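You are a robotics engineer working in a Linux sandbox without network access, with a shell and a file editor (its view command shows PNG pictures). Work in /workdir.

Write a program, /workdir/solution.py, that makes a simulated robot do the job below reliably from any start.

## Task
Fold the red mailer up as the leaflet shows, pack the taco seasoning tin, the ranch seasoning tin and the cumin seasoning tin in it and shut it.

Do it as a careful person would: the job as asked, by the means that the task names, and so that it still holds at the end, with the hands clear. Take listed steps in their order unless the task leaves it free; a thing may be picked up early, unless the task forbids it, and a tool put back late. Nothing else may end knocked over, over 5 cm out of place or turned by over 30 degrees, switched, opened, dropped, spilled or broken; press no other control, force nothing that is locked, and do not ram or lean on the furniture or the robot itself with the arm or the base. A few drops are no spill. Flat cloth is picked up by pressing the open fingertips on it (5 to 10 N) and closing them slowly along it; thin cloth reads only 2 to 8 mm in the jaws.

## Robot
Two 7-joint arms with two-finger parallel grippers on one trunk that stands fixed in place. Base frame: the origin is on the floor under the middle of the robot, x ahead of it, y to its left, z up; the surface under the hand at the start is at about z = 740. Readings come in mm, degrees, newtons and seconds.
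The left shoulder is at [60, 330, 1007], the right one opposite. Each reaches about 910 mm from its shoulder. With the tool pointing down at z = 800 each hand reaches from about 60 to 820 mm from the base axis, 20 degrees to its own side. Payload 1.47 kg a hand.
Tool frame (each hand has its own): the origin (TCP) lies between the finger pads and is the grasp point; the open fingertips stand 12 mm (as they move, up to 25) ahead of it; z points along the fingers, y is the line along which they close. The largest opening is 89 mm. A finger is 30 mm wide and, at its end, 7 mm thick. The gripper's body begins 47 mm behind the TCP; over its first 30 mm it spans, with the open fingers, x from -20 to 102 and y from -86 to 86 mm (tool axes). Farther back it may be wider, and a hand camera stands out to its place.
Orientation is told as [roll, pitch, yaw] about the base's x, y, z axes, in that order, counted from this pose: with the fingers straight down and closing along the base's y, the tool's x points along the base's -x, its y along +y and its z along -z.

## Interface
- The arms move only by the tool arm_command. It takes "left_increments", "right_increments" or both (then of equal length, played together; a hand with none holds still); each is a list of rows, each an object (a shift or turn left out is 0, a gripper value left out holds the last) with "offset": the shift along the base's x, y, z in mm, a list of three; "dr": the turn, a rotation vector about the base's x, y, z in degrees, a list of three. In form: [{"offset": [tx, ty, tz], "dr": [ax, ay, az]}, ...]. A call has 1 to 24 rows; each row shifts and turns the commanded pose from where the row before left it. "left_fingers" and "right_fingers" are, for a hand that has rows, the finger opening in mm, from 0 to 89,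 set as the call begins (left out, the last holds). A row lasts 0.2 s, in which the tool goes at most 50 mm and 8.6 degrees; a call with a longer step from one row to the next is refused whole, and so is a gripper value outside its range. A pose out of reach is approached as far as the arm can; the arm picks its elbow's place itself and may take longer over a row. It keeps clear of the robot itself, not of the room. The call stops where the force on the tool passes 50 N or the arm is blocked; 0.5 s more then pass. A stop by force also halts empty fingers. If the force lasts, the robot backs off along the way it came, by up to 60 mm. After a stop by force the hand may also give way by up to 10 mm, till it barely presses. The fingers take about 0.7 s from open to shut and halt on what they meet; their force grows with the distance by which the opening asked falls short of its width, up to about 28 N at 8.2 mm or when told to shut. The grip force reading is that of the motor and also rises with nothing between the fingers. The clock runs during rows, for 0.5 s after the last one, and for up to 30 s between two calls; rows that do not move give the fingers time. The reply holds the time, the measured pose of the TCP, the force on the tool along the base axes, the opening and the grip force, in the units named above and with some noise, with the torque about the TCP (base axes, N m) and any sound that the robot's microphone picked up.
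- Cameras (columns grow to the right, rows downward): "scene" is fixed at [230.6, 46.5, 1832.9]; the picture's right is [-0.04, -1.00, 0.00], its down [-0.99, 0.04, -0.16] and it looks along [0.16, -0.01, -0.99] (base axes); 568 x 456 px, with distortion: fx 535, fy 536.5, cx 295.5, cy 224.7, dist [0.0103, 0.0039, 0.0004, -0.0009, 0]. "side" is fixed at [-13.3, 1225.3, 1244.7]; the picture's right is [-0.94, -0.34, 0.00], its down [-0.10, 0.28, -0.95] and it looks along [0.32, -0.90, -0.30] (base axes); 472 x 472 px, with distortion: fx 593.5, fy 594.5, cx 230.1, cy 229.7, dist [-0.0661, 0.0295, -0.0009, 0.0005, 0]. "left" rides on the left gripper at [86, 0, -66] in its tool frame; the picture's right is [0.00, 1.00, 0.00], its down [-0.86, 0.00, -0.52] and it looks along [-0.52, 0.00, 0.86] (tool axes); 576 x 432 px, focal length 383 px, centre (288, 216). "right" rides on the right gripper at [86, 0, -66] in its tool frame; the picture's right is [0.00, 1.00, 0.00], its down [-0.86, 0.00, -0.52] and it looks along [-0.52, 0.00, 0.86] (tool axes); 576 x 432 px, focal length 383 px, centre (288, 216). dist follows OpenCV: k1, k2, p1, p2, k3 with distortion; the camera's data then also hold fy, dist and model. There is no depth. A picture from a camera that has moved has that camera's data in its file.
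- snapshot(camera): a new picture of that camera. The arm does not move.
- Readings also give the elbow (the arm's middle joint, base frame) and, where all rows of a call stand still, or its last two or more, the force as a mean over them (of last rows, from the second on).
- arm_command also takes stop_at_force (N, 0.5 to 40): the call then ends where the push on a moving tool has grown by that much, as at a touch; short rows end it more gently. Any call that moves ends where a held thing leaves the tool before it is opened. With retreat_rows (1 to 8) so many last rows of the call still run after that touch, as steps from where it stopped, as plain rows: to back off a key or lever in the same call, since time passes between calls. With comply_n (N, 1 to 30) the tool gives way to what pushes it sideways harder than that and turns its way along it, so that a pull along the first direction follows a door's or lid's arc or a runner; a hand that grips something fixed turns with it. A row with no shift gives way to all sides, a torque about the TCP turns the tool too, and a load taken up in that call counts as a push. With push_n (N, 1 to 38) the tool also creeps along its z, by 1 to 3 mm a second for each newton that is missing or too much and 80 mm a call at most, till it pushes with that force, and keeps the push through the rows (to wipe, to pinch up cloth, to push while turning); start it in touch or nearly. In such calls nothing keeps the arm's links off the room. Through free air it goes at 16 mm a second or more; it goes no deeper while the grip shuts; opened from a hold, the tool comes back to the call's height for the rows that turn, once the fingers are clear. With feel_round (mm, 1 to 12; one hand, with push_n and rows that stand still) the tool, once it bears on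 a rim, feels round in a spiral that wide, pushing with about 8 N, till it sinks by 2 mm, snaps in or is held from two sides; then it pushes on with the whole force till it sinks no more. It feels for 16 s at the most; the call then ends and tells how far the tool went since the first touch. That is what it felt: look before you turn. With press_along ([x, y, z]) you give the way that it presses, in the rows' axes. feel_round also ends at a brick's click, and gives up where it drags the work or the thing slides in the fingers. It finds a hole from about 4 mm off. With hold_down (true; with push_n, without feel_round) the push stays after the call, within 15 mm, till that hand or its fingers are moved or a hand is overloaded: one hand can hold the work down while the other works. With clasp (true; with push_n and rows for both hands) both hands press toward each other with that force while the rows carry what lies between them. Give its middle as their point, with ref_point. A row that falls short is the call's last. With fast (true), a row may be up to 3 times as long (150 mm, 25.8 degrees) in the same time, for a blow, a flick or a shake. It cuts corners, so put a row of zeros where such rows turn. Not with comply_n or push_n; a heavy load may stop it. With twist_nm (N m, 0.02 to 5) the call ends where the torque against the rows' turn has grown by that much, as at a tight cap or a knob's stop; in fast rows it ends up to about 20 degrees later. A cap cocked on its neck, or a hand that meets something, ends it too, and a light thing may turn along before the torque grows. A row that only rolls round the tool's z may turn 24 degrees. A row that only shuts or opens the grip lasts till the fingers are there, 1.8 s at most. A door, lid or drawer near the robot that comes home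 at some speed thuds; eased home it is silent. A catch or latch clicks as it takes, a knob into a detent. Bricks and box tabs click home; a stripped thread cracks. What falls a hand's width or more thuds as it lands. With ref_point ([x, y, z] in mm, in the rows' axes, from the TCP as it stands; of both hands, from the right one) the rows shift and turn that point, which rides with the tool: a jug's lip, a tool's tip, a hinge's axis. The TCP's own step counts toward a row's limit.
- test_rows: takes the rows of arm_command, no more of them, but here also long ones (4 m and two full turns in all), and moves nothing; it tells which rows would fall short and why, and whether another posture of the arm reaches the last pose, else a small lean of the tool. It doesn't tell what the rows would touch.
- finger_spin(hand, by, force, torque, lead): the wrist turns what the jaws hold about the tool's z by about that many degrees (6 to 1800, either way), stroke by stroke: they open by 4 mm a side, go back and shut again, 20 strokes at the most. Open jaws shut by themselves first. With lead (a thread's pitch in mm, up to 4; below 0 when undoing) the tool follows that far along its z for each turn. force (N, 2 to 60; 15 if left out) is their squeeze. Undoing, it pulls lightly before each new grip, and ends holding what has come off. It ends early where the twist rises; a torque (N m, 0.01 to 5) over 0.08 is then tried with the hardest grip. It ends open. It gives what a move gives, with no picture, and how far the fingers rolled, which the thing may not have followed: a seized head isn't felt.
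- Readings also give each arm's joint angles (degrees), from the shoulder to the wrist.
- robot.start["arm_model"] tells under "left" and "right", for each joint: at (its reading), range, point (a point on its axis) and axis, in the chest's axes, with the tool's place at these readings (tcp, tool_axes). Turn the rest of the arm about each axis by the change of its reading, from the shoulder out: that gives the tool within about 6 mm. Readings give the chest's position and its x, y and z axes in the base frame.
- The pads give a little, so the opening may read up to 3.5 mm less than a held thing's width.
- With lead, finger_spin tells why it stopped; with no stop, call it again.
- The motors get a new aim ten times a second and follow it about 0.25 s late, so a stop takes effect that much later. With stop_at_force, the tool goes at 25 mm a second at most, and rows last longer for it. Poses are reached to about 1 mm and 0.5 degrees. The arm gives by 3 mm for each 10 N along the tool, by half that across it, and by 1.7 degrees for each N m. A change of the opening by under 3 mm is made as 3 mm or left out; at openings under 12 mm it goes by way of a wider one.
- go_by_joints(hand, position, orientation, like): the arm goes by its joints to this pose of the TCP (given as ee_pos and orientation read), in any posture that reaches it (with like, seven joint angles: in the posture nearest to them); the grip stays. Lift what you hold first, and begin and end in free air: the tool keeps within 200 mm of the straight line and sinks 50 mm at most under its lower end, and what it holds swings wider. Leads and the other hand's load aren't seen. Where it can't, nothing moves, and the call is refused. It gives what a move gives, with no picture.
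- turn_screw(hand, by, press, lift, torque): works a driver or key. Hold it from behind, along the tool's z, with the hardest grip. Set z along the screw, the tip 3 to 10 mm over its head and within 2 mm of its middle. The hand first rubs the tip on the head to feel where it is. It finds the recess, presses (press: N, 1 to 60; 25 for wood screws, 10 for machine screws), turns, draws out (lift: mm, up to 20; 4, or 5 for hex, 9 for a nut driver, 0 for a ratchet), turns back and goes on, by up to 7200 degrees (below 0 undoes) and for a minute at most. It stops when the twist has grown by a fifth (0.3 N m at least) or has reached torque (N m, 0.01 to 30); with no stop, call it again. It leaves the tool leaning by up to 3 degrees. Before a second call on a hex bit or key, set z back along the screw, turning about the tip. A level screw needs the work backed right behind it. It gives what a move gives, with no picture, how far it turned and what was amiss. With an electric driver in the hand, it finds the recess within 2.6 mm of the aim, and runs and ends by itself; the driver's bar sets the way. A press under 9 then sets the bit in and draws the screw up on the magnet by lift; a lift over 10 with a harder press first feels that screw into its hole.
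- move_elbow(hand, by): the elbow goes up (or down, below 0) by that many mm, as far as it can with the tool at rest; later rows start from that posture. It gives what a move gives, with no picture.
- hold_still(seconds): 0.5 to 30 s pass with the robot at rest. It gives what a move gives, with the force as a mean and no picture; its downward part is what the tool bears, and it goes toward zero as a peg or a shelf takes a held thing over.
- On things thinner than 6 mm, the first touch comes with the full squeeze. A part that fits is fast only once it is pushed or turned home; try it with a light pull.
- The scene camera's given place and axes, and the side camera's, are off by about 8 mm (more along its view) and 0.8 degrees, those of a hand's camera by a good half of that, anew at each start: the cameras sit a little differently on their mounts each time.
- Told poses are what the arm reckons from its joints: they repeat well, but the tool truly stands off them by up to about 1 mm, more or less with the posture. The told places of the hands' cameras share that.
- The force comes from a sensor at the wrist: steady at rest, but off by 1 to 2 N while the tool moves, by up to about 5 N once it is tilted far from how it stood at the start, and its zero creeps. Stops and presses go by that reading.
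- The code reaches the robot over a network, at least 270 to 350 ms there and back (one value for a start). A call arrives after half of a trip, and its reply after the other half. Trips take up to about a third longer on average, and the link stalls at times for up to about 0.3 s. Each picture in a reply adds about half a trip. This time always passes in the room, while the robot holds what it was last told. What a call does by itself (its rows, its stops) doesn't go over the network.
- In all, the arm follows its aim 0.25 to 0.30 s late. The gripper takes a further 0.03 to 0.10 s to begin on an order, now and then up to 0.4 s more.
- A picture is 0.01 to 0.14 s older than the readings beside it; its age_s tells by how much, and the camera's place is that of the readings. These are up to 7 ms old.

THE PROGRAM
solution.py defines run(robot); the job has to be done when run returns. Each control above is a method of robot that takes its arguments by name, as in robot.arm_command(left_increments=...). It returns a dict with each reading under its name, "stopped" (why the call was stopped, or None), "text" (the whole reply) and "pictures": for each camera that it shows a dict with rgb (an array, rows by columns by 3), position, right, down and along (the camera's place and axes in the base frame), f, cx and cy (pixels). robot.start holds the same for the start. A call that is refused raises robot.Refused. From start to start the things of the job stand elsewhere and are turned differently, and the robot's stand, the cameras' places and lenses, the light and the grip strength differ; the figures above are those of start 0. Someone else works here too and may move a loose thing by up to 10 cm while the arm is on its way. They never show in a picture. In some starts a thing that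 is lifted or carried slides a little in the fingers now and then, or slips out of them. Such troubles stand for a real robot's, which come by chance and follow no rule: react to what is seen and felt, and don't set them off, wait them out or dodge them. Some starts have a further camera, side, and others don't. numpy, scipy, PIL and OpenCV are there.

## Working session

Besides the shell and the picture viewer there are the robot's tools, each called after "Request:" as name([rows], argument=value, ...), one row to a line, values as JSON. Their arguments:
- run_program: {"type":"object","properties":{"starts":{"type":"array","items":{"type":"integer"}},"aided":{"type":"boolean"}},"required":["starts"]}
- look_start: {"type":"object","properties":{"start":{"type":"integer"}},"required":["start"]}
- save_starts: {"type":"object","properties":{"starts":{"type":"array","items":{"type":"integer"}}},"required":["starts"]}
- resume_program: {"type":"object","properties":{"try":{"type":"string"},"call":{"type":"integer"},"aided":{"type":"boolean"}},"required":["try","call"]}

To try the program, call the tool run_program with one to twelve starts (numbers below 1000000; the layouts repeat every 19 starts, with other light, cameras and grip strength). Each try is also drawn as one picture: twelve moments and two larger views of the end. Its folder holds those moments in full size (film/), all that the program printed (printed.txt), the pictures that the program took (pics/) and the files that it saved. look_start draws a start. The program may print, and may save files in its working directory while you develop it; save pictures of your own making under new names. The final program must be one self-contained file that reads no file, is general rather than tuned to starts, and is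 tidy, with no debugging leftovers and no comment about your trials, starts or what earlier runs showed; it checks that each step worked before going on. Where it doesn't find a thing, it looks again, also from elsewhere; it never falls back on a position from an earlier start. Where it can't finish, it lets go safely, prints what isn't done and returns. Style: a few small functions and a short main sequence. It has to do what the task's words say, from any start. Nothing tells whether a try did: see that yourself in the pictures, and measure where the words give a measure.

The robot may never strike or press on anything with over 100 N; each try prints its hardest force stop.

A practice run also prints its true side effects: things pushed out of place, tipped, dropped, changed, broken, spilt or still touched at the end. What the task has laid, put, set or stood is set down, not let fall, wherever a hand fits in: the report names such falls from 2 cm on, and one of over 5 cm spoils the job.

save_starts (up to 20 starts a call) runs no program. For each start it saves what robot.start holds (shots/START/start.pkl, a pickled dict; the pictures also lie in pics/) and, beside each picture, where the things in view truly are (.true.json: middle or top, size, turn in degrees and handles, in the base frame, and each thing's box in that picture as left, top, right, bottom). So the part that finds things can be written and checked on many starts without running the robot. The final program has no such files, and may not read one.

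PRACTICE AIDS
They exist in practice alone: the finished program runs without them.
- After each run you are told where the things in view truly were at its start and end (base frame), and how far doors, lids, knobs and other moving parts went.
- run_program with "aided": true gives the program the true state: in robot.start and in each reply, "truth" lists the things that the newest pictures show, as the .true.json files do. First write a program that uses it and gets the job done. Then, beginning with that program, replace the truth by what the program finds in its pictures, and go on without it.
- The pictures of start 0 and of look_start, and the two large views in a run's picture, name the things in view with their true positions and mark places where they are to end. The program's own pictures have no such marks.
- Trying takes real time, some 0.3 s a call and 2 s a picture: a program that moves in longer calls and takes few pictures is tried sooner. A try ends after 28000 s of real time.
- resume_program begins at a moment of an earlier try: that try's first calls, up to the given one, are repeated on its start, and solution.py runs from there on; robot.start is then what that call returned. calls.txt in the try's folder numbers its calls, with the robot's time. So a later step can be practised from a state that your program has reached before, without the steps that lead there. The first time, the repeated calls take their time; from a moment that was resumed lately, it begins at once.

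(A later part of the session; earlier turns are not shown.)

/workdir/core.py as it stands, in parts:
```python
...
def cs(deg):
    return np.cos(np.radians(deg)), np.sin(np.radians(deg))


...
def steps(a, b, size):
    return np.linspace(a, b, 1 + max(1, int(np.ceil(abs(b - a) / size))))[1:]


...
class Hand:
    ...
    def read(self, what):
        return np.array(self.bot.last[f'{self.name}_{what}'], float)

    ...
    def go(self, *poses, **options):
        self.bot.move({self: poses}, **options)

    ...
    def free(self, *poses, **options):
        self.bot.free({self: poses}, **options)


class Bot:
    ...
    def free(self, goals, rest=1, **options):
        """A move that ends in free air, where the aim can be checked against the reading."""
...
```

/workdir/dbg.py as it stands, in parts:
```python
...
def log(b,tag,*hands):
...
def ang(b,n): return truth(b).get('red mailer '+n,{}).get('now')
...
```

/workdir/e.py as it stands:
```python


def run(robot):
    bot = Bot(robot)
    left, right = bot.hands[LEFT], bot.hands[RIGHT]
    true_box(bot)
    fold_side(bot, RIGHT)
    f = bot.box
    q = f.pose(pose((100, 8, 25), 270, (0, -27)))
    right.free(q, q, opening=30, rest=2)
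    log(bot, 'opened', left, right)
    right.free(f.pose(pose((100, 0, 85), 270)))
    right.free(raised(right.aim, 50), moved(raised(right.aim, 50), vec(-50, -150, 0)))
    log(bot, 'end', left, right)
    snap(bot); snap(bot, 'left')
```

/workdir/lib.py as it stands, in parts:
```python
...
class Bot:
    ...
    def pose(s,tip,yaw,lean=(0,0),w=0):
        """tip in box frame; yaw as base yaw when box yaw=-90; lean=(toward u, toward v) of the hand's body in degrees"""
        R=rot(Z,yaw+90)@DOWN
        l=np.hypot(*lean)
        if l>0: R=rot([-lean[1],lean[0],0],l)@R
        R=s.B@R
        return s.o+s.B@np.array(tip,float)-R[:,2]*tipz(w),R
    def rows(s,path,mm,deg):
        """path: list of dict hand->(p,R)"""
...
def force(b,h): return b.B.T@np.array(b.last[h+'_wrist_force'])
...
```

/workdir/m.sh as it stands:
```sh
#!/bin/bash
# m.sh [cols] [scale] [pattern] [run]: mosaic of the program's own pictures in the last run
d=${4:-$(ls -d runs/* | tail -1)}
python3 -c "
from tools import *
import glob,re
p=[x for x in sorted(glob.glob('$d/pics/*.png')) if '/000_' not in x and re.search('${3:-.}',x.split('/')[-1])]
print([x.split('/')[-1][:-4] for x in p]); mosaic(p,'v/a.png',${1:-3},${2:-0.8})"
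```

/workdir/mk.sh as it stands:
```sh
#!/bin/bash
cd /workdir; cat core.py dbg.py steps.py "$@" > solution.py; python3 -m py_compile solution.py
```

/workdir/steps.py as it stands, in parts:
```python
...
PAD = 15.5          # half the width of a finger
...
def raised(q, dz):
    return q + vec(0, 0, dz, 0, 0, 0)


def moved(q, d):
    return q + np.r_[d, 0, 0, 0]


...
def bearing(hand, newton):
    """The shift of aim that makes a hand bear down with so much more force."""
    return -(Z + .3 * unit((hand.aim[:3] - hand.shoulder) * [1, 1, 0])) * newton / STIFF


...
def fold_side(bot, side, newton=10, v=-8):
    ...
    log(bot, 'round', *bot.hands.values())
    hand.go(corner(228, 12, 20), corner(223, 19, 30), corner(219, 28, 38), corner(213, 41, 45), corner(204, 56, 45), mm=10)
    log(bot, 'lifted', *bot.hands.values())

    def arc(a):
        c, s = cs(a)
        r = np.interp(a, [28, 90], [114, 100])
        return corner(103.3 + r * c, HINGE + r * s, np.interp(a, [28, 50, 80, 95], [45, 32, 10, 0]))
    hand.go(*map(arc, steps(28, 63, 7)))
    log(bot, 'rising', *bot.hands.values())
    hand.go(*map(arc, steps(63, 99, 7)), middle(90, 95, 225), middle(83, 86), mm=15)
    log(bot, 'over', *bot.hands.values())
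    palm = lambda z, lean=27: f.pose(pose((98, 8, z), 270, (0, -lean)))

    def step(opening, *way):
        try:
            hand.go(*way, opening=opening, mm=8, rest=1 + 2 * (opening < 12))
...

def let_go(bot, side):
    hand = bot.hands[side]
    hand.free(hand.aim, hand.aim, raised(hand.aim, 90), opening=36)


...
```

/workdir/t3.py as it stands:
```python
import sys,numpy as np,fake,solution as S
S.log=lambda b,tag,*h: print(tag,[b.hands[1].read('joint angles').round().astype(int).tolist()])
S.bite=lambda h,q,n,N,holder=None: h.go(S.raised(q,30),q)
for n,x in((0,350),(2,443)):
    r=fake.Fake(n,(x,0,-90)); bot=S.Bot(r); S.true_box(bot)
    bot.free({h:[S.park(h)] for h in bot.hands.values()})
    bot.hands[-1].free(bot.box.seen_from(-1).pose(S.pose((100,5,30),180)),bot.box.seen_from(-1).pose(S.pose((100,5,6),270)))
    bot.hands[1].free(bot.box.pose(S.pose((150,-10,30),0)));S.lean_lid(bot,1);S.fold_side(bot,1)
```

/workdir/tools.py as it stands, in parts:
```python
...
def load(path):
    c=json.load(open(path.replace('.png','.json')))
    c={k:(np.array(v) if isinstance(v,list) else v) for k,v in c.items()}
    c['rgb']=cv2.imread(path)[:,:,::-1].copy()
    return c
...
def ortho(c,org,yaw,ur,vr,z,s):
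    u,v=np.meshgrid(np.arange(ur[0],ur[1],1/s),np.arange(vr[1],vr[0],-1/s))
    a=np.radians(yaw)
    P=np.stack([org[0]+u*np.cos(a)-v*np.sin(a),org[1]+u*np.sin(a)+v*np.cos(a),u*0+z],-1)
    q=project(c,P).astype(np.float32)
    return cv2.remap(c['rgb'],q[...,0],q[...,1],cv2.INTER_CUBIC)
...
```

```bash
cd /workdir; cut -c1-220 runs/039_start11/printed.txt | sed -n '5,26p'; ./m.sh 2 1 right
```

```text
8 216s rising L(-102.3,4.4,3.7)F(-3.6,0.9,14.8) R(219.8,-9.8,51.4)F(5.9,-1.7,5.7) B=92 F=92 Lbe=89 Lfe=89 Rfe=93 Ri=47 Rsum~58@3 box[-2 -1  0]/0/t0
9 218s round L(-102.2,4.4,3.7)F(-3.4,0.5,16.0) R(258.9,-7.7,6.4)F(-0.4,-0.0,-0.1) B=92 F=92 Lbe=89 Lfe=89 Lid=-1 Ri=20 Rsum~19@2 box[-2 -1  0]/0/t0
10 221s lifted L(-102.1,4.4,3.7)F(-3.2,1.0,15.0) R(214.4,-9.3,45.4)F(0.7,0.8,-0.5) B=92 F=92 Lbe=89 Lfe=89 Rfe=93 Ri=31 Ro=11 Rsum~49@17 box[-2 -1  1]/0/t0
11 223s rising L(-102.0,4.4,3.7)F(-2.5,1.3,14.3) R(165.7,-8.6,91.0)F(1.2,0.8,0.2) B=92 F=92 Lbe=89 Lfe=89 Rfe=93 Ri=45 Ro=38 Rsum~95@46 box[-2 -1  1]/0/t0
12 228s over L(-101.8,4.4,3.7)F(-2.9,1.0,15.4) R(82.1,-9.2,86.5)F(0.3,0.6,2.0) Lbe=89 Lfe=89 Lid=-1 Rbe=92 Rfe=93 Ri=68 Ro=78 B~92 Rsum~159@70 box[-2 -1  0]/0/t0
13 229s roll 52.1 L(-101.7,4.3,3.8)F(-3.1,0.4,15.8) R(94.0,-8.8,83.0)F(-0.7,0.3,1.3) B=92 Lbe=90 Lfe=89 Rbe=89 Rfe=93 Ri=72 Ro=84 Rsum~167@71 box[-2 -1  0]/0/t0
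14 231s roll 75.9 L(-101.7,4.3,3.8)F(-2.8,0.4,15.7) R(93.9,-9.2,56.4)F(0.1,0.8,1.8) B=92 Lbe=90 Lfe=89 Rbe=89 Rfe=93 Ri=101 Ro=86 Rsum~197@71 box[-2 -1  0]/0/t0
15 234s roll 52.5 L(-101.5,4.3,3.9)F(-2.5,0.5,16.3) R(87.8,-8.9,38.7)F(-1.9,1.6,1.3) F=92 Lbe=90 Lfe=90 Rbe=90 Rfe=93 Ri=121 Ro=87 B~91 Rsum~217@71 box[-2 -1  0]/0/t0
16 236s roll 39.9 L(-101.2,4.3,4.0)F(-1.9,0.6,15.7) R(94.1,-9.1,26.5)F(-1.9,0.5,2.3) F=92 Lbe=90 Lfe=90 Rbe=90 Rfe=90 Ri=141 Ro=90 B~91 Rsum~240@71 box[-2 -1  0]/0/t0
17 237s roll 27.3 L(-99.4,3.9,3.9)F(1.0,-0.2,14.4) R(92.4,-9.4,25.3)F(-5.4,0.3,0.6) F=92 Lbe=89 Lfe=89 Rbe=90 Rfe=90 Ri=139 Ro=90 B~91 Rsum~244@71 box[ 1 -2  0]/0/t0
18 239s roll 19.2 L(-99.4,3.9,3.9)F(0.8,0.0,14.7) R(96.4,-9.0,25.2)F(-2.0,-0.4,4.1) F=92 Lbe=89 Lfe=89 Rbe=90 Rfe=90 Ri=134 Ro=90 B~91 Rsum~255@70
19 242s roll 19.2 L(-100.3,4.5,4.0)F(-0.2,0.5,15.6) R(97.0,5.2,25.2)F(-1.0,-2.4,3.6) F=92 Lbe=88 Lfe=87 Rbe=90 Rfe=90 Ri=129 Ro=90 B~91 Rsum~256@70 box[1 3 0]/2/t0 rq[57, 10, -27, 145, -73, 10, -76]
20 244s roll 19.6 L(-100.4,4.5,4.0)F(-0.8,0.8,15.6) R(97.0,6.8,19.3)F(1.8,-1.8,12.8) F=92 Lbe=88 Lfe=87 Rbe=90 Rfe=90 Ri=128 Ro=90 B~91 Rsum~258@70 box[1 3 0]/2/t0 rq[57, 12, -27, 144, -75, 9, -74]
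21 245s roll 19.2 L(-100.4,4.4,4.0)F(-0.4,1.1,14.3) R(97.3,6.3,17.7)F(0.7,-0.2,33.6) F=92 Lbe=88 Lfe=87 Rbe=90 Rfe=90 Ri=127 Ro=90 B~91 Rsum~259@70 box[1 3 0]/2/t0 rq[56, 12, -26, 144, -72, 9, -77]
   TEXT stopped in row 2 (right hand): the force on the tool passed its limit at 51 N (the readings are from after the stop); the commanded pose is now the measured one
23 247s roll 16.1 L(-100.5,5.0,4.4)F(-0.4,-0.1,0.4) R(98.9,4.4,17.5)F(0.8,-1.0,4.9) F=91 Lbe=88 Lfe=87 Rbe=90 Rfe=90 Ri=127 Ro=90 B~91 Rsum~263@70 box[1 3 1]/2/t0 rq[56, 11, -25, 144, -68, 10, -80]
24 248s roll 15.7 L(-100.5,4.3,4.1)F(-1.1,0.3,0.0) R(98.8,4.9,17.0)F(3.3,-4.6,21.0) F=91 Lbe=88 Lfe=88 Rbe=90 Rfe=90 Ri=125 Ro=90 B~91 Rsum~263@69 box[1 3 1]/2/t0 rq[56, 12, -25, 144, -69, 10, -80]
25 250s roll 15.0 L(-100.3,4.5,4.8)F(-1.3,-0.1,1.3) R(99.0,4.8,16.0)F(2.7,-1.7,38.8) F=91 Lbe=89 Lfe=88 Rbe=90 Rfe=90 Ri=119 Ro=90 B~91 Rsum~264@68 box[1 3 1]/2/t0 rq[55, 12, -25, 144, -69, 10, -79]
   TEXT stopped in row 1 (right hand): the force on the tool passed its limit at 53 N (the readings are from after the stop); the commanded pose is now the measured one
26 251s roll 11.5 L(-100.8,5.2,6.0)F(-1.4,1.1,0.8) R(100.8,2.3,15.2)F(-0.4,-1.9,6.5) F=91 Lbe=89 Lfe=88 Rbe=90 Rfe=90 Ri=120 Ro=90 B~91 Rsum~269@68 box[1 2 2]/1/t1 rq[55, 11, -24, 145, -64, 11, -83]
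27 252s roll 11.5 L(-100.5,3.9,5.8)F(-1.4,0.3,0.3) R(100.8,3.6,15.2)F(1.1,-2.4,21.4) F=91 Lbe=89 Lfe=88 Rbe=90 Rfe=90 Ri=119 Ro=90 B~91 Rsum~269@68 box[0 2 1]/2/t1 rq[55, 12, -25, 145, -67, 10, -80]
28 254s roll 11.5 L(-100.5,3.8,6.0)F(-1.1,0.4,0.7) R(101.0,3.8,14.3)F(1.9,1.0,38.8) F=91 Lbe=89 Lfe=88 Rbe=90 Rfe=90 Ri=112 Ro=90 B~91 Rsum~269@67 box[0 2 1]/2/t1 rq[55, 12, -25, 145, -68, 9, -79]
['123_right', '133_right']
```

View /workdir/v/a.png

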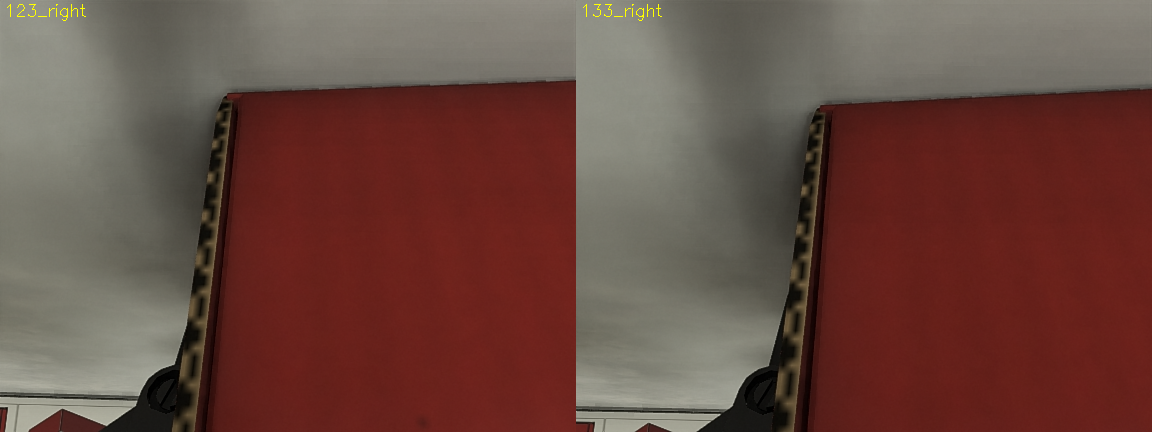

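```bash
cd /workdir; cat tools.py; for d in runs/00[1-9]* runs/01[0-3]*; do echo $d $(ls $d/pics/*.png 2>/dev/null| grep -v /000_ | wc -l); done; ls v | head -50
```

```text
import json,cv2,numpy as np
def load(path):
    c=json.load(open(path.replace('.png','.json')))
    c={k:(np.array(v) if isinstance(v,list) else v) for k,v in c.items()}
    c['rgb']=cv2.imread(path)[:,:,::-1].copy()
    return c
def project(c,P):
    d=np.asarray(P,float)-c['position']
    z=d@c['along']; x=d@c['right']/z; y=d@c['down']/z
    if 'dist' in c:
        k1,k2,p1,p2,k3=c['dist']; r2=x*x+y*y; g=1+r2*(k1+r2*(k2+r2*k3))
        x,y=x*g+2*p1*x*y+p2*(r2+2*x*x), y*g+p1*(r2+2*y*y)+2*p2*x*y
    return np.stack([c['cx']+c['f']*x,c['cy']+c.get('fy',c['f'])*y],-1)
def ortho(c,org,yaw,ur,vr,z,s):
    u,v=np.meshgrid(np.arange(ur[0],ur[1],1/s),np.arange(vr[1],vr[0],-1/s))
    a=np.radians(yaw)
    P=np.stack([org[0]+u*np.cos(a)-v*np.sin(a),org[1]+u*np.sin(a)+v*np.cos(a),u*0+z],-1)
    q=project(c,P).astype(np.float32)
    return cv2.remap(c['rgb'],q[...,0],q[...,1],cv2.INTER_CUBIC)
def mosaic(paths,out,cols=3,scale=1,rot=False):
    ims=[cv2.imread(p) for p in paths]
    if rot: ims=[i[::-1,::-1] for i in ims]
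    h=max(i.shape[0] for i in ims); w=max(i.shape[1] for i in ims)
    ims=[np.pad(i,((0,h-i.shape[0]),(0,w-i.shape[1]),(0,0))) for i in ims]
    for i,p in zip(ims,paths): cv2.putText(i,p.split('/')[-1][:-4],(4,16),0,.55,(0,255,255),1)
    while len(ims)%cols: ims.append(np.zeros_like(ims[0]))
    m=np.vstack([np.hstack(ims[k:k+cols]) for k in range(0,len(ims),cols)])
    cv2.imwrite(out,cv2.resize(m,None,fx=scale,fy=scale,interpolation=cv2.INTER_AREA if scale<1 else cv2.INTER_CUBIC))
runs/002_start0 7
runs/003_start0 8
runs/004_start0 8
runs/005_start0 8
runs/006_start14 3
runs/007_start14 2
runs/008_start14 4
runs/009_start14 0
runs/010_start1 2
runs/010_start11 2
runs/010_start14 2
runs/011_start11 3
runs/011_start4 3
runs/012_start11 2
runs/012_start3 1
runs/012_start4 1
runs/013_start11 2
runs/013_start2 0
runs/013_start3 2
a.png
b.png
c.png
sc0.png
sc12.png
sc18.png
sc6.png
```

```bash
cd /workdir; ./m.sh 4 0.6 . runs/003_start0; cp v/a.png v/b.png;  ./m.sh 4 0.6 . runs/004_start0
```

```text
['002_right', '004_right', '007_right', '009_right', '011_right', '019_side', '023_side', '026_side']
['006_right', '009_right', '012_right', '015_right', '017_right', '020_right', '022_right', '025_right']
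```

View /workdir/v/b.png

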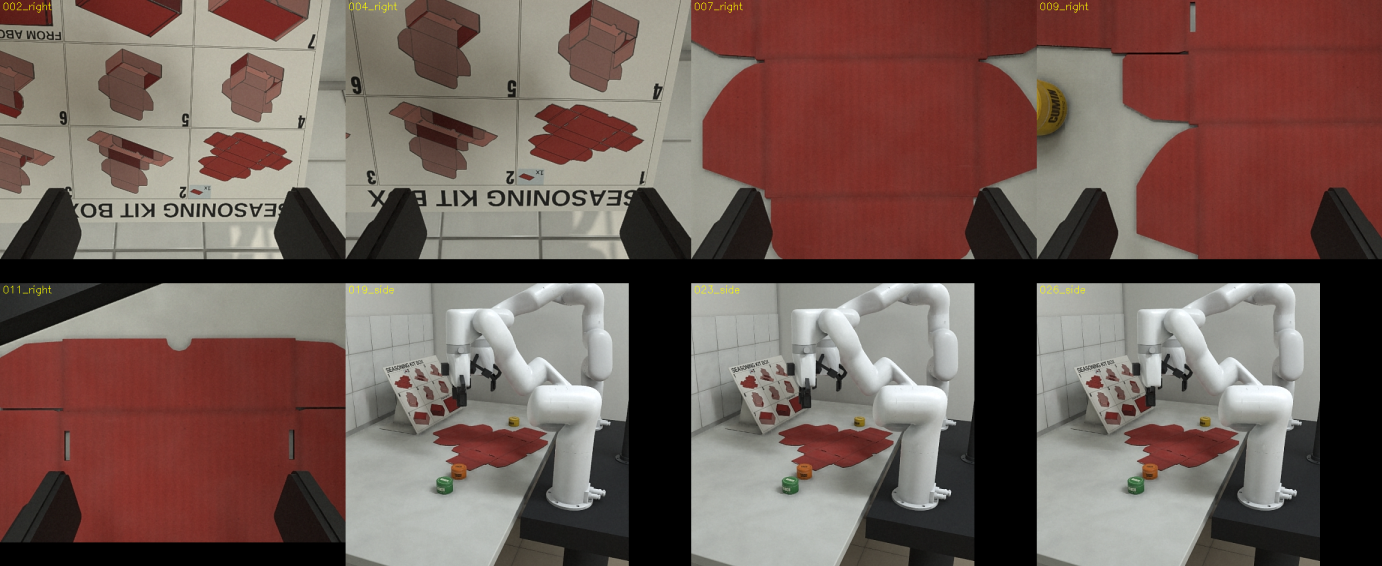

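View /workdir/v/a.png

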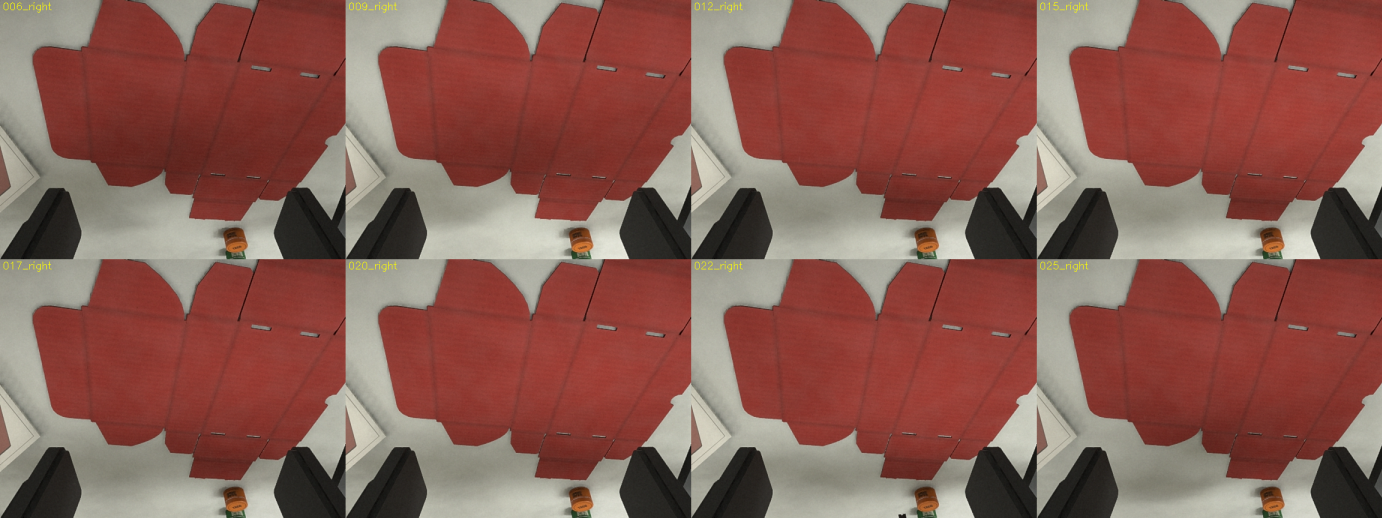

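```bash
cd /workdir; python3 - <<'E'
from tools import *
m=json.load(open('shots/0/pics/000_scene.true.json'))['things'][0]; print(m)
c=load('runs/003_start0/pics/011_right.png')
o=ortho(c,m['centre'],m['yaw'],(-130,130),(-130,0),743,5)
cv2.imwrite('v/a.png',np.clip(o[:,:,::-1]*1.5,0,255).astype(np.uint8))
for name,rows in(('slot row',(5*28,5*40)),('plain row',(5*50,5*56)),('ear row',(5*75,5*110))):
    p=o[rows[0]:rows[1]].mean(0); u=-130+np.arange(len(p))/5
    for s in(-1,1):
        k=(u*s>88)&(u*s<110)
        print(name,s,' '.join('%.1f:%d/%d'%(a,b,g) for a,b,g in zip(u[k][::4],p[k,0][::4],p[k,1][::4])))
E
```

```text
{'name': 'red mailer', 'centre': [348.0, 26.0, 741.0], 'size': [206.0, 123.0, 3.0], 'yaw': -111.0, 'tilt': 0, 'foot_top_z': [740.0, 743.0], 'box': [249, 208, 364, 297]}
slot row -1 -109.8:94/42 -109.0:93/42 -108.2:94/41 -107.4:96/43 -106.6:100/52 -105.8:29/6 -105.0:33/29 -104.2:89/90 -103.4:79/80 -102.6:80/80 -101.8:92/82 -101.0:95/55 -100.2:105/46 -99.4:108/45 -98.6:110/47 -97.8:109/46 -97.0:109/45 -96.2:109/46 -95.4:107/44 -94.6:106/44 -93.8:107/44 -93.0:107/44 -92.2:109/44 -91.4:109/43 -90.6:109/42 -89.8:110/42 -89.0:110/42 -88.2:109/41
slot row 1 88.2:133/55 89.0:132/54 89.8:130/55 90.6:131/55 91.4:129/55 92.2:130/55 93.0:130/55 93.8:132/55 94.6:133/56 95.4:133/56 96.2:129/56 97.0:123/76 97.8:132/123 98.6:116/118 99.4:115/118 100.2:120/121 101.0:66/61 101.8:49/17 102.6:130/68 103.4:125/56 104.2:122/55 105.0:120/54 105.8:116/51 106.6:118/54 107.4:122/55 108.2:124/55 109.0:128/57 109.8:129/56
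plain row -1 -109.8:92/38 -109.0:91/37 -108.2:95/38 -107.4:96/39 -106.6:100/42 -105.8:104/43 -105.0:105/43 -104.2:107/44 -103.4:106/44 -102.6:106/44 -101.8:106/45 -101.0:105/42 -100.2:104/42 -99.4:105/41 -98.6:105/42 -97.8:108/43 -97.0:109/43 -96.2:107/42 -95.4:106/41 -94.6:104/41 -93.8:104/42 -93.0:104/42 -92.2:107/43 -91.4:106/41 -90.6:109/43 -89.8:108/42 -89.0:107/41 -88.2:109/42
plain row 1 88.2:134/55 89.0:132/56 89.8:131/55 90.6:131/57 91.4:128/54 92.2:132/56 93.0:132/57 93.8:134/58 94.6:135/58 95.4:135/58 96.2:133/57 97.0:133/59 97.8:132/58 98.6:130/58 99.4:129/57 100.2:129/58 101.0:130/59 101.8:128/58 102.6:129/59 103.4:127/58 104.2:123/57 105.0:121/56 105.8:118/54 106.6:119/56 107.4:123/57 108.2:125/57 109.0:128/57 109.8:130/57
ear row -1 -109.8:99/43 -109.0:96/42 -108.2:95/41 -107.4:93/41 -106.6:93/41 -105.8:94/41 -105.0:95/41 -104.2:96/41 -103.4:98/41 -102.6:101/42 -101.8:103/42 -101.0:105/43 -100.2:106/42 -99.4:106/42 -98.6:106/42 -97.8:104/41 -97.0:104/41 -96.2:105/42 -95.4:104/42 -94.6:105/42 -93.8:106/42 -93.0:108/42 -92.2:108/43 -91.4:108/43 -90.6:107/42 -89.8:106/42 -89.0:105/42 -88.2:105/41
ear row 1 88.2:129/53 89.0:129/53 89.8:129/54 90.6:131/54 91.4:132/55 92.2:133/55 93.0:133/55 93.8:134/55 94.6:133/55 95.4:130/54 96.2:129/54 97.0:129/55 97.8:128/54 98.6:127/55 99.4:126/55 100.2:125/55 101.0:123/55 101.8:121/54 102.6:118/54 103.4:117/53 104.2:121/55 105.0:123/55 105.8:126/56 106.6:128/56 107.4:130/57 108.2:130/57 109.0:132/57 109.8:132/57
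```

View /workdir/v/a.png

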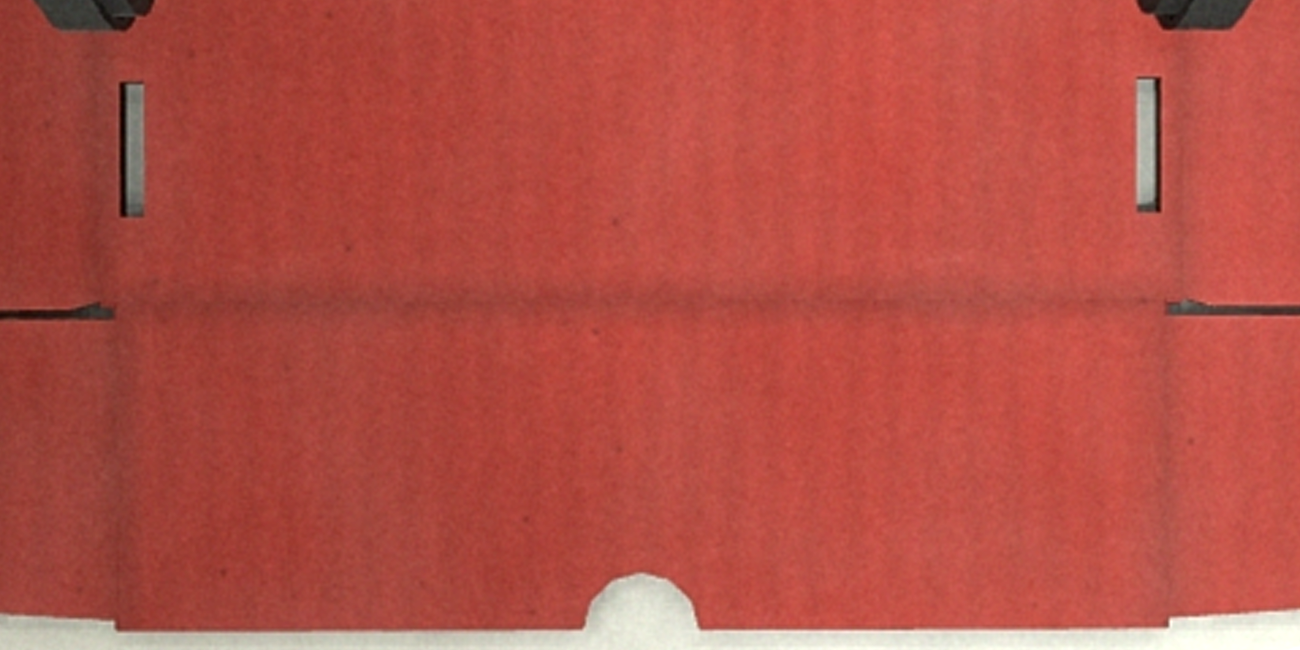

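```bash
cd /workdir
python3 - <<'E'
s=open('steps.py').read()
a=s.index("    hand.go(*map(arc, steps(28, 63, 7)))"); b=s.index("def let_go")
s=s[:a]+'''    hand.go(*map(arc, steps(28, 84, 7)), rest=1)
    log(bot, 'rising', *bot.hands.values())
    hand.free(*map(arc, steps(84, 42, 14)), corner(215, 50, 38), corner(205, 23, 37), mm=28)
    log(bot, 'round', *bot.hands.values())
    hand.go(corner(150, 23, 38), corner(133, 33, 32), corner(120, 52, 22), corner(109, 70, 12), corner(104, 78, 6), mm=12)
    log(bot, 'up', *bot.hands.values())
    swivel = lambda az: middle(98 + np.abs(cs(az)) @ (PAD, 6), 77, az)
    hand.go(*map(swivel, steps(172, 270, 7.5)))
    log(bot, 'over', *bot.hands.values())
    palm = lambda z, lean=27: f.pose(pose((99.5, 8, z), 270, (0, -lean)))

    def step(opening, *way, mm=6):
        try:
            hand.go(*way, opening=opening, mm=mm, rest=1 + 2 * (opening < 12))
        except Stopped as why:
            pass
        log(bot, 'roll %.1f' % hand.read('width'), *bot.hands.values())

    def bear(newton):
        for _ in range(5):
            miss = newton - (hand.force() - zero)[2]
            if miss < 3:
                break
            step(hand.opening, moved(hand.aim, bearing(hand, min(miss, 12)) * ([1, 1, 1] if miss < newton - 3 else [0, 0, 1])))
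    zero = hand.force()
    step(26, middle(108, 77), middle(104, 75))
    step(26, middle(100, 71), middle(97, 66))
    step(26, middle(97, 58))
    step(22, middle(96, 48))
    step(22, middle(96, 28))
    step(16, middle(98, 26))
    step(0, middle(99.5, 26))
    step(0, palm(22))
    step(0, palm(14))
    bear(20)
    step(15, hand.aim)
    bear(32)
    holder.go(holder.aim, opening=30, rest=3)
    log(bot, 'holder open', *bot.hands.values())
    step(15, moved(hand.aim, bearing(hand, -22)))
    step(0, hand.aim)
    bear(22)
    step(15, hand.aim)
    bear(34)


'''+s[b:]
open('steps.py','w').write(s)
s=open('e.py').read()
s=s.replace("""    right.free(raised(right.aim, 50)""","""    right.free(f.pose(pose((100, 0, 78), 270)), opening=0, rest=2)
    log(bot, 'over', left, right)
    if (ang(bot, 'right inner wall') or 100) > 85:
        for z in (60, 52):
            right.go(f.pose(pose((97, 0, z), 270)), mm=4, rest=2)
            log(bot, 'top', left, right)
    right.free(raised(right.aim, 50)""")
open('e.py','w').write(s)
E
./mk.sh e.py; python3 t3.py | grep -v "^roll" | tail -30
```

```text
lid back [[39, -5, 0, 145, -39, 25, -108]]
lid set [[43, -31, -1, 166, -34, 31, -110]]
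shift [ 7.00000000e-01 -1.55431223e-16  0.00000000e+00] [-7.00000000e-01  1.55431223e-16  0.00000000e+00]
peeled [[19, -15, 0, 163, 0, 32, -71]]
rising [[20, -16, 1, 162, 0, 34, -69]]
round [[11, -7, -5, 165, 42, 26, -122]]
lifted [[-6, -4, -1, 159, 62, 53, -149]]
rising [[26, -18, 6, 154, 13, 40, -67]]
round [[1, -1, -1, 160, 65, 42, -148]]
up [[31, -12, 4, 154, 10, 35, -64]]
over [[39, -9, 0, 149, 0, 39, -141]]
holder open [[39, 16, 0, 148, -109, 18, -34]]
lid back [[32, 7, 0, 131, -34, 24, -119]]
lid set [[32, -14, -1, 153, -35, 23, -119]]
shift [ 7.00000000e-01 -1.55431223e-16  0.00000000e+00] [-7.00000000e-01  1.55431223e-16  0.00000000e+00]
peeled [[14, 2, 0, 146, 0, 33, -75]]
rising [[16, 1, 0, 145, 0, 34, -74]]
round [[5, 8, -1, 147, 38, 30, -120]]
lifted [[-6, 10, 0, 142, 61, 54, -145]]
rising [[22, -2, 3, 138, 10, 41, -72]]
round [[0, 12, 0, 143, 60, 44, -142]]
up [[26, 2, 1, 138, 9, 37, -70]]
over [[31, 5, 0, 134, 0, 41, -149]]
   TEXT right near limit row 2 [ 439. -100.  786.] [  36.   10.   -7.  145.  -49.   12. -104.]
holder open [[29, 24, 0, 136, -106, 13, -47]]
```

Request:
resume_program(try="030_start11", call=69, aided=true)

```text
start 11: the program crashed; ended at 281 s after 32 calls; force stops 0; side effects: kit box left back ear is still touched; kit box right roll is still touched; kit box right inner is still touched; kit box left side is still touched; picture: runs/040_start11/film.png
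truly, at the start (base frame, mm): red mailer middle [448.0, 17.0, 741.0], turned -97.0 degrees; taco seasoning tin middle [744.0, 251.0, 757.0], turned -36.0 degrees; red mailer inside top [452.0, 16.0, 743.0], turned -97.0 degrees; ranch seasoning tin middle [614.0, 229.0, 757.0], turned -119.0 degrees; cumin seasoning tin middle [521.0, -308.0, 757.0], turned 75.0 degrees; red mailer right wall top middle [427.0, -152.0, 741.0], turned to 0.0 degrees (shut 90.0, open 0.0); red mailer right inner wall middle [423.0, -186.0, 741.0], turned to 0.0 degrees (shut 90.0, open 0.0); red mailer right outer wall middle [431.0, -117.0, 741.0], turned to 0.0 degrees (shut 90.0, open 0.0); red mailer right back ear middle [523.0, -121.0, 741.0], turned to 0.0 degrees (shut 90.0, open 0.0); red mailer right front ear middle [341.0, -99.0, 741.0], turned to -0.0 degrees (shut 90.0, open 0.0); red mailer right lid wing middle [618.0, -120.0, 741.0], turned to 0.0 degrees (shut 90.0, open 0.0); red mailer back wall middle [540.0, 6.0, 741.0], turned to -0.0 degrees (shut 90.0, open 0.0); red mailer front wall middle [355.0, 28.0, 741.0], turned to 0.0 degrees (shut 90.0, open 0.0); red mailer lid middle [631.0, -5.0, 741.0], turned to -0.0 degrees (shut 90.0, open 0.0); red mailer left outer wall middle [464.0, 151.0, 741.0], turned to 0.0 degrees (shut 90.0, open 0.0); red mailer left back ear middle [554.0, 132.0, 741.0], turned to 0.0 degrees (shut 90.0, open 0.0)
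truly, at the end (base frame, mm): red mailer middle [436.0, 4.0, 741.0], turned -93.0 degrees; taco seasoning tin middle [744.0, 251.0, 757.0], turned -36.0 degrees; red mailer inside top [440.0, 4.0, 743.0], turned -93.0 degrees; ranch seasoning tin middle [614.0, 229.0, 757.0], turned -119.0 degrees; cumin seasoning tin middle [521.0, -308.0, 757.0], turned 75.0 degrees; red mailer right wall top middle [430.0, -99.0, 808.0], turned to 5.1 degrees (shut 90.0, open 0.0); red mailer right inner wall middle [432.0, -71.0, 797.0], turned to 111.5 degrees (shut 90.0, open 0.0); red mailer right outer wall middle [430.0, -99.0, 773.0], turned to 89.9 degrees (shut 90.0, open 0.0); red mailer left back ear middle [479.0, 107.0, 774.0], turned to 79.3 degrees (shut 90.0, open 0.0); red mailer right back ear middle [468.0, -98.0, 774.0], turned to 89.6 degrees (shut 90.0, open 0.0); red mailer left outer wall middle [444.0, 139.0, 742.0], turned to 0.0 degrees (shut 90.0, open 0.0); red mailer left front ear middle [397.0, 108.0, 779.0], turned to 86.3 degrees (shut 90.0, open 0.0); red mailer right front ear middle [385.0, -94.0, 779.0], turned to 89.7 degrees (shut 90.0, open 0.0); red mailer left wall top middle [446.0, 173.0, 742.0], turned to -0.2 degrees (shut 90.0, open 0.0); red mailer right lid wing middle [505.0, -116.0, 865.0], turned to -1.5 degrees (shut 90.0, open 0.0); red mailer left inner wall middle [447.0, 208.0, 742.0], turned to 0.2 degrees (shut 90.0, open 0.0)
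truly, parts that move: red mailer right wall top turns from 90 (shut) to 0 (open) degrees: 0 at the start, 0 to 5.1 on the way, 5.1 at the end; red mailer right inner wall turns from 90 (shut) to 0 (open) degrees: 0 at the start, 0 to 143.9 on the way, 111.5 at the end; red mailer right outer wall turns from 90 (shut) to 0 (open) degrees: 0 at the start, -0.1 to 90.4 on the way, 89.9 at the end; red mailer right back ear turns from 90 (shut) to 0 (open) degrees: 0 at the start, 0 to 91.7 on the way, 89.6 at the end; red mailer right front ear turns from 90 (shut) to 0 (open) degrees: -0 at the start, -0 to 92.7 on the way, 89.7 at the end; red mailer right lid wing turns from 90 (shut) to 0 (open) degrees: 0 at the start, -1.5 to 0 on the way, -1.5 at the end; red mailer back wall turns from 90 (shut) to 0 (open) degrees: -0 at the start, -0 to 92.2 on the way, 84.4 at the end; red mailer front wall turns from 90 (shut) to 0 (open) degrees: 0 at the start, 0 to 92.1 on the way, 83.7 at the end
.1,14.0) R(95.0,10.1,32.7)F(-2.0,1.6,15.2) B=91 Lbe=82 Lfe=86 Rbe=90 Rfe=90 Ri=144 Ro=90 Rsum~236@71 box[-3 -4  0]/-2/t0 rq[79, 12, -48, 146, -57, 7, -90]
27 268s roll 32.9 L(-99.0,4.3,3.2)F(0.8,2.0,13.9) R(95.3,10.2,33.4)F(1.5,-0.8,19.9) B=88 Lbe=81 Lfe=86 Rbe=90 Rfe=90 Ri=140 Ro=89 Rsum~231@71 box[-3 -4  0]/-2/t0 rq[79, 12, -48, 146, -57, 7, -90]
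28 269s roll 32.5 L(-99.0,4.2,3.2)F(0.7,2.0,13.8) R(95.2,10.3,33.4)F(1.4,-0.2,22.4) B=87 F=85 Lbe=81 Lfe=86 Rbe=90 Rfe=90 Ri=140 Ro=90 Rsum~231@71 box[-3 -4  0]/-2/t0 rq[79, 12, -48, 146, -57, 7, -90]
29 276s roll 32.5 L(-98.9,4.0,3.2)F(1.0,2.5,12.9) R(95.4,9.7,33.8)F(2.5,-2.7,25.1) B=86 F=84 Lbe=81 Lfe=86 Rbe=90 Rfe=89 Ri=137 Ro=89 Rsum~226@71 box[-3 -4  0]/-2/t0 rq[78, 12, -48, 146, -58, 7, -89]
30 277s roll 32.9 L(-99.0,3.9,3.2)F(0.9,1.4,14.0) R(95.2,9.8,33.7)F(1.6,-0.3,33.8) B=86 F=84 Lbe=81 Lfe=86 Rbe=90 Rfe=90 Ri=137 Ro=89 Rsum~228@71 box[-3 -4  0]/-2/t0 rq[78, 12, -48, 146, -58, 6, -88]
   TEXT stopped in row 3 (right hand): the held thing left the tool; the commanded pose is now the measured one
   TEXT stopped in row 3 (right hand): the held thing left the tool; the commanded pose is now the measured one
Traceback (most recent call last):
  File "solution.py", line 179, in free
    self.move(goals, rest=rest, **options)
    ~~~~~~~~~^^^^^^^^^^^^^^^^^^^^^^^^^^^^^
  File "solution.py", line 173, in move
    raise Stopped(why)
<run_path>.Stopped: stopped in row 3 (right hand): the held thing left the tool; the commanded pose is now the measured one

During handling of the above exception, another exception occurred:

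Traceback (most recent call last):
  File "solution.py", line 584, in run
    right.free(q, q, opening=30, rest=2)
    ~~~~~~~~~~^^^^^^^^^^^^^^^^^^^^^^^^^^
  File "solution.py", line 146, in free
    self.bot.free({self: poses}, **options)
    ~~~~~~~~~~~~~^^^^^^^^^^^^^^^^^^^^^^^^^^
  File "solution.py", line 183, in free
    self.move({hand: poses[-1:] for hand, poses in goals.items()}, rest=rest, **options)
    ~~~~~~~~~^^^^^^^^^^^^^^^^^^^^^^^^^^^^^^^^^^^^^^^^^^^^^^^^^^^^^^^^^^^^^^^^^^^^^^^^^^^
  File "solution.py", line 173, in move
    raise Stopped(why)
<run_path>.Stopped: stopped in row 3 (right hand): the held thing left the tool; the commanded pose is now the measured one
```

```bash
cd /workdir; cut -c1-200 $(ls -d runs/* | tail -1)/printed.txt | sed -n '7,30p'
```

```text
10 221s lifted L(-102.1,4.4,3.7)F(-3.2,1.0,15.0) R(214.4,-9.3,45.4)F(0.7,0.8,-0.5) B=92 F=92 Lbe=89 Lfe=89 Rfe=93 Ri=31 Ro=11 Rsum~49@17 box[-2 -1  1]/0/t0
11 224s rising L(-102.0,4.4,3.7)F(-3.0,0.8,15.7) R(129.0,-8.4,101.3)F(0.8,0.5,1.2) B=92 Lbe=89 Lfe=89 Rbe=92 Rfe=93 Ri=53 Ro=56 Rsum~121@60 box[-2 -1  0]/0/t0
12 227s round L(-101.8,4.4,3.7)F(-2.6,1.1,14.7) R(216.8,-8.7,13.8)F(-0.4,-0.0,-0.4) B=92 F=92 Lbe=89 Lfe=89 Rfe=93 Ri=25 Ro=24 Rsum~51@30 box[-2 -1  0]/0/t0
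13 231s up L(-104.2,5.0,3.6)F(-6.5,0.8,16.6) R(118.5,-8.0,76.2)F(2.0,-0.1,-0.5) B=92 Lbe=90 Lfe=90 Rbe=89 Rfe=92 Ri=20 Ro=85 Rsum~106@72 box[-5 -1  1]/-1/t0
14 234s over L(-103.1,4.8,3.6)F(-5.0,0.6,16.5) R(103.8,-7.4,77.4)F(2.7,1.2,1.4) B=92 Lbe=90 Lfe=90 Rbe=90 Rfe=92 Ri=32 Ro=90 Rsum~126@71 box[-4 -3  0]/-2/t0
15 236s roll 26.2 L(-103.0,4.8,3.7)F(-4.6,0.5,16.3) R(103.7,-8.1,76.6)F(1.9,-0.4,2.4) B=92 Lbe=90 Lfe=91 Rbe=90 Rfe=92 Ri=40 Ro=90 Rsum~141@71 box[-4 -3  0]/-2/t0
16 237s roll 27.3 L(-102.8,4.7,3.7)F(-4.4,0.3,16.5) R(94.6,-7.8,70.0)F(0.0,-1.5,5.8) B=92 Lbe=91 Lfe=91 Rbe=90 Rfe=92 Ri=54 Ro=90 Rsum~157@71 box[-4 -3  0]/-2/t0
17 239s roll 28.3 L(-102.7,4.8,3.7)F(-4.2,0.0,16.4) R(91.6,-7.2,63.5)F(-2.9,0.2,7.5) B=92 Lbe=91 Lfe=91 Rbe=90 Rfe=92 Ri=65 Ro=90 Rsum~167@71 box[-4 -3  0]/-2/t0
18 241s roll 26.2 L(-102.6,4.5,3.8)F(-3.7,0.6,15.6) R(92.3,-6.0,55.6)F(1.7,-1.4,13.3) B=92 Lbe=91 Lfe=91 Rbe=90 Rfe=92 Ri=77 Ro=90 Rsum~178@71 box[-4 -3  0]/-2/t0
19 243s roll 33.6 L(-102.1,4.5,3.9)F(-3.2,0.3,16.4) R(91.6,-5.4,37.7)F(-1.1,0.5,14.2) B=92 Lbe=91 Lfe=92 Rbe=90 Rfe=92 Ri=119 Ro=90 Rsum~217@71 box[-4 -3  0]/-2/t0
20 244s roll 33.9 L(-102.0,4.5,3.9)F(-2.9,0.3,16.0) R(92.8,-5.4,34.3)F(-2.3,0.3,12.4) B=92 Lbe=91 Lfe=92 Rbe=90 Rfe=92 Ri=124 Ro=89 Rsum~217@71 box[-4 -3  0]/-2/t0
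21 246s roll 33.9 L(-101.7,4.6,3.9)F(-2.6,0.3,15.7) R(93.9,-5.3,33.6)F(-3.6,-0.5,11.3) B=92 Lbe=91 Lfe=92 Rbe=90 Rfe=92 Ri=127 Ro=88 Rsum~219@71 box[-4 -3  0]/-2/t0
22 248s roll 32.9 L(-101.4,4.5,3.9)F(-2.5,0.1,16.3) R(96.0,11.9,33.2)F(0.2,7.4,23.4) B=92 Lbe=92 Lfe=92 Rbe=90 Rfe=90 Ri=135 Ro=88 Rsum~226@71 box[-4 -3  0]/-2/t0 rq[79, 12, -49, 146, -56, 6, -91]
23 250s roll 33.2 L(-101.5,4.5,3.9)F(-2.5,0.1,16.5) R(95.8,12.0,33.3)F(3.9,4.8,39.9) B=92 Lbe=91 Lfe=92 Rbe=90 Rfe=90 Ri=136 Ro=88 Rsum~226@71 box[-4 -3  0]/-2/t0 rq[80, 12, -50, 146, -58, 5, -90]
24 257s roll 33.6 L(-101.0,4.4,3.7)F(-1.3,1.2,14.1) R(95.3,10.3,33.0)F(4.3,-0.7,42.8) B=92 Lbe=91 Lfe=92 Rbe=90 Rfe=90 Ri=141 Ro=90 Rsum~232@71 box[-3 -4  0]/-2/t0 rq[79, 12, -49, 146, -58, 6, -89]
25 260s holder open L(-99.0,4.6,3.3)F(1.1,2.9,13.1) R(94.8,10.2,32.7)F(1.5,2.0,39.7) B=91 Lbe=82 Lfe=86 Rbe=90 Rfe=90 Ri=144 Ro=90 Rsum~236@71 box[-3 -4  0]/-2/t0 rq[79, 12, -49, 146, -58, 6, -89]
26 261s roll 33.6 L(-98.9,4.5,3.2)F(0.8,2.1,14.0) R(95.0,10.1,32.7)F(-2.0,1.6,15.2) B=91 Lbe=82 Lfe=86 Rbe=90 Rfe=90 Ri=144 Ro=90 Rsum~236@71 box[-3 -4  0]/-2/t0 rq[79, 12, -48, 146, -57, 7, -90]
27 268s roll 32.9 L(-99.0,4.3,3.2)F(0.8,2.0,13.9) R(95.3,10.2,33.4)F(1.5,-0.8,19.9) B=88 Lbe=81 Lfe=86 Rbe=90 Rfe=90 Ri=140 Ro=89 Rsum~231@71 box[-3 -4  0]/-2/t0 rq[79, 12, -48, 146, -57, 7, -90]
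28 269s roll 32.5 L(-99.0,4.2,3.2)F(0.7,2.0,13.8) R(95.2,10.3,33.4)F(1.4,-0.2,22.4) B=87 F=85 Lbe=81 Lfe=86 Rbe=90 Rfe=90 Ri=140 Ro=90 Rsum~231@71 box[-3 -4  0]/-2/t0 rq[79, 12, -48, 146, -57, 7, -90]
29 276s roll 32.5 L(-98.9,4.0,3.2)F(1.0,2.5,12.9) R(95.4,9.7,33.8)F(2.5,-2.7,25.1) B=86 F=84 Lbe=81 Lfe=86 Rbe=90 Rfe=89 Ri=137 Ro=89 Rsum~226@71 box[-3 -4  0]/-2/t0 rq[78, 12, -48, 146, -58, 7, -89]
30 277s roll 32.9 L(-99.0,3.9,3.2)F(0.9,1.4,14.0) R(95.2,9.8,33.7)F(1.6,-0.3,33.8) B=86 F=84 Lbe=81 Lfe=86 Rbe=90 Rfe=90 Ri=137 Ro=89 Rsum~228@71 box[-3 -4  0]/-2/t0 rq[78, 12, -48, 146, -58, 6, -88]
   TEXT stopped in row 3 (right hand): the held thing left the tool; the commanded pose is now the measured one
   TEXT stopped in row 3 (right hand): the held thing left the tool; the commanded pose is now the measured one
Traceback (most recent call last):
```

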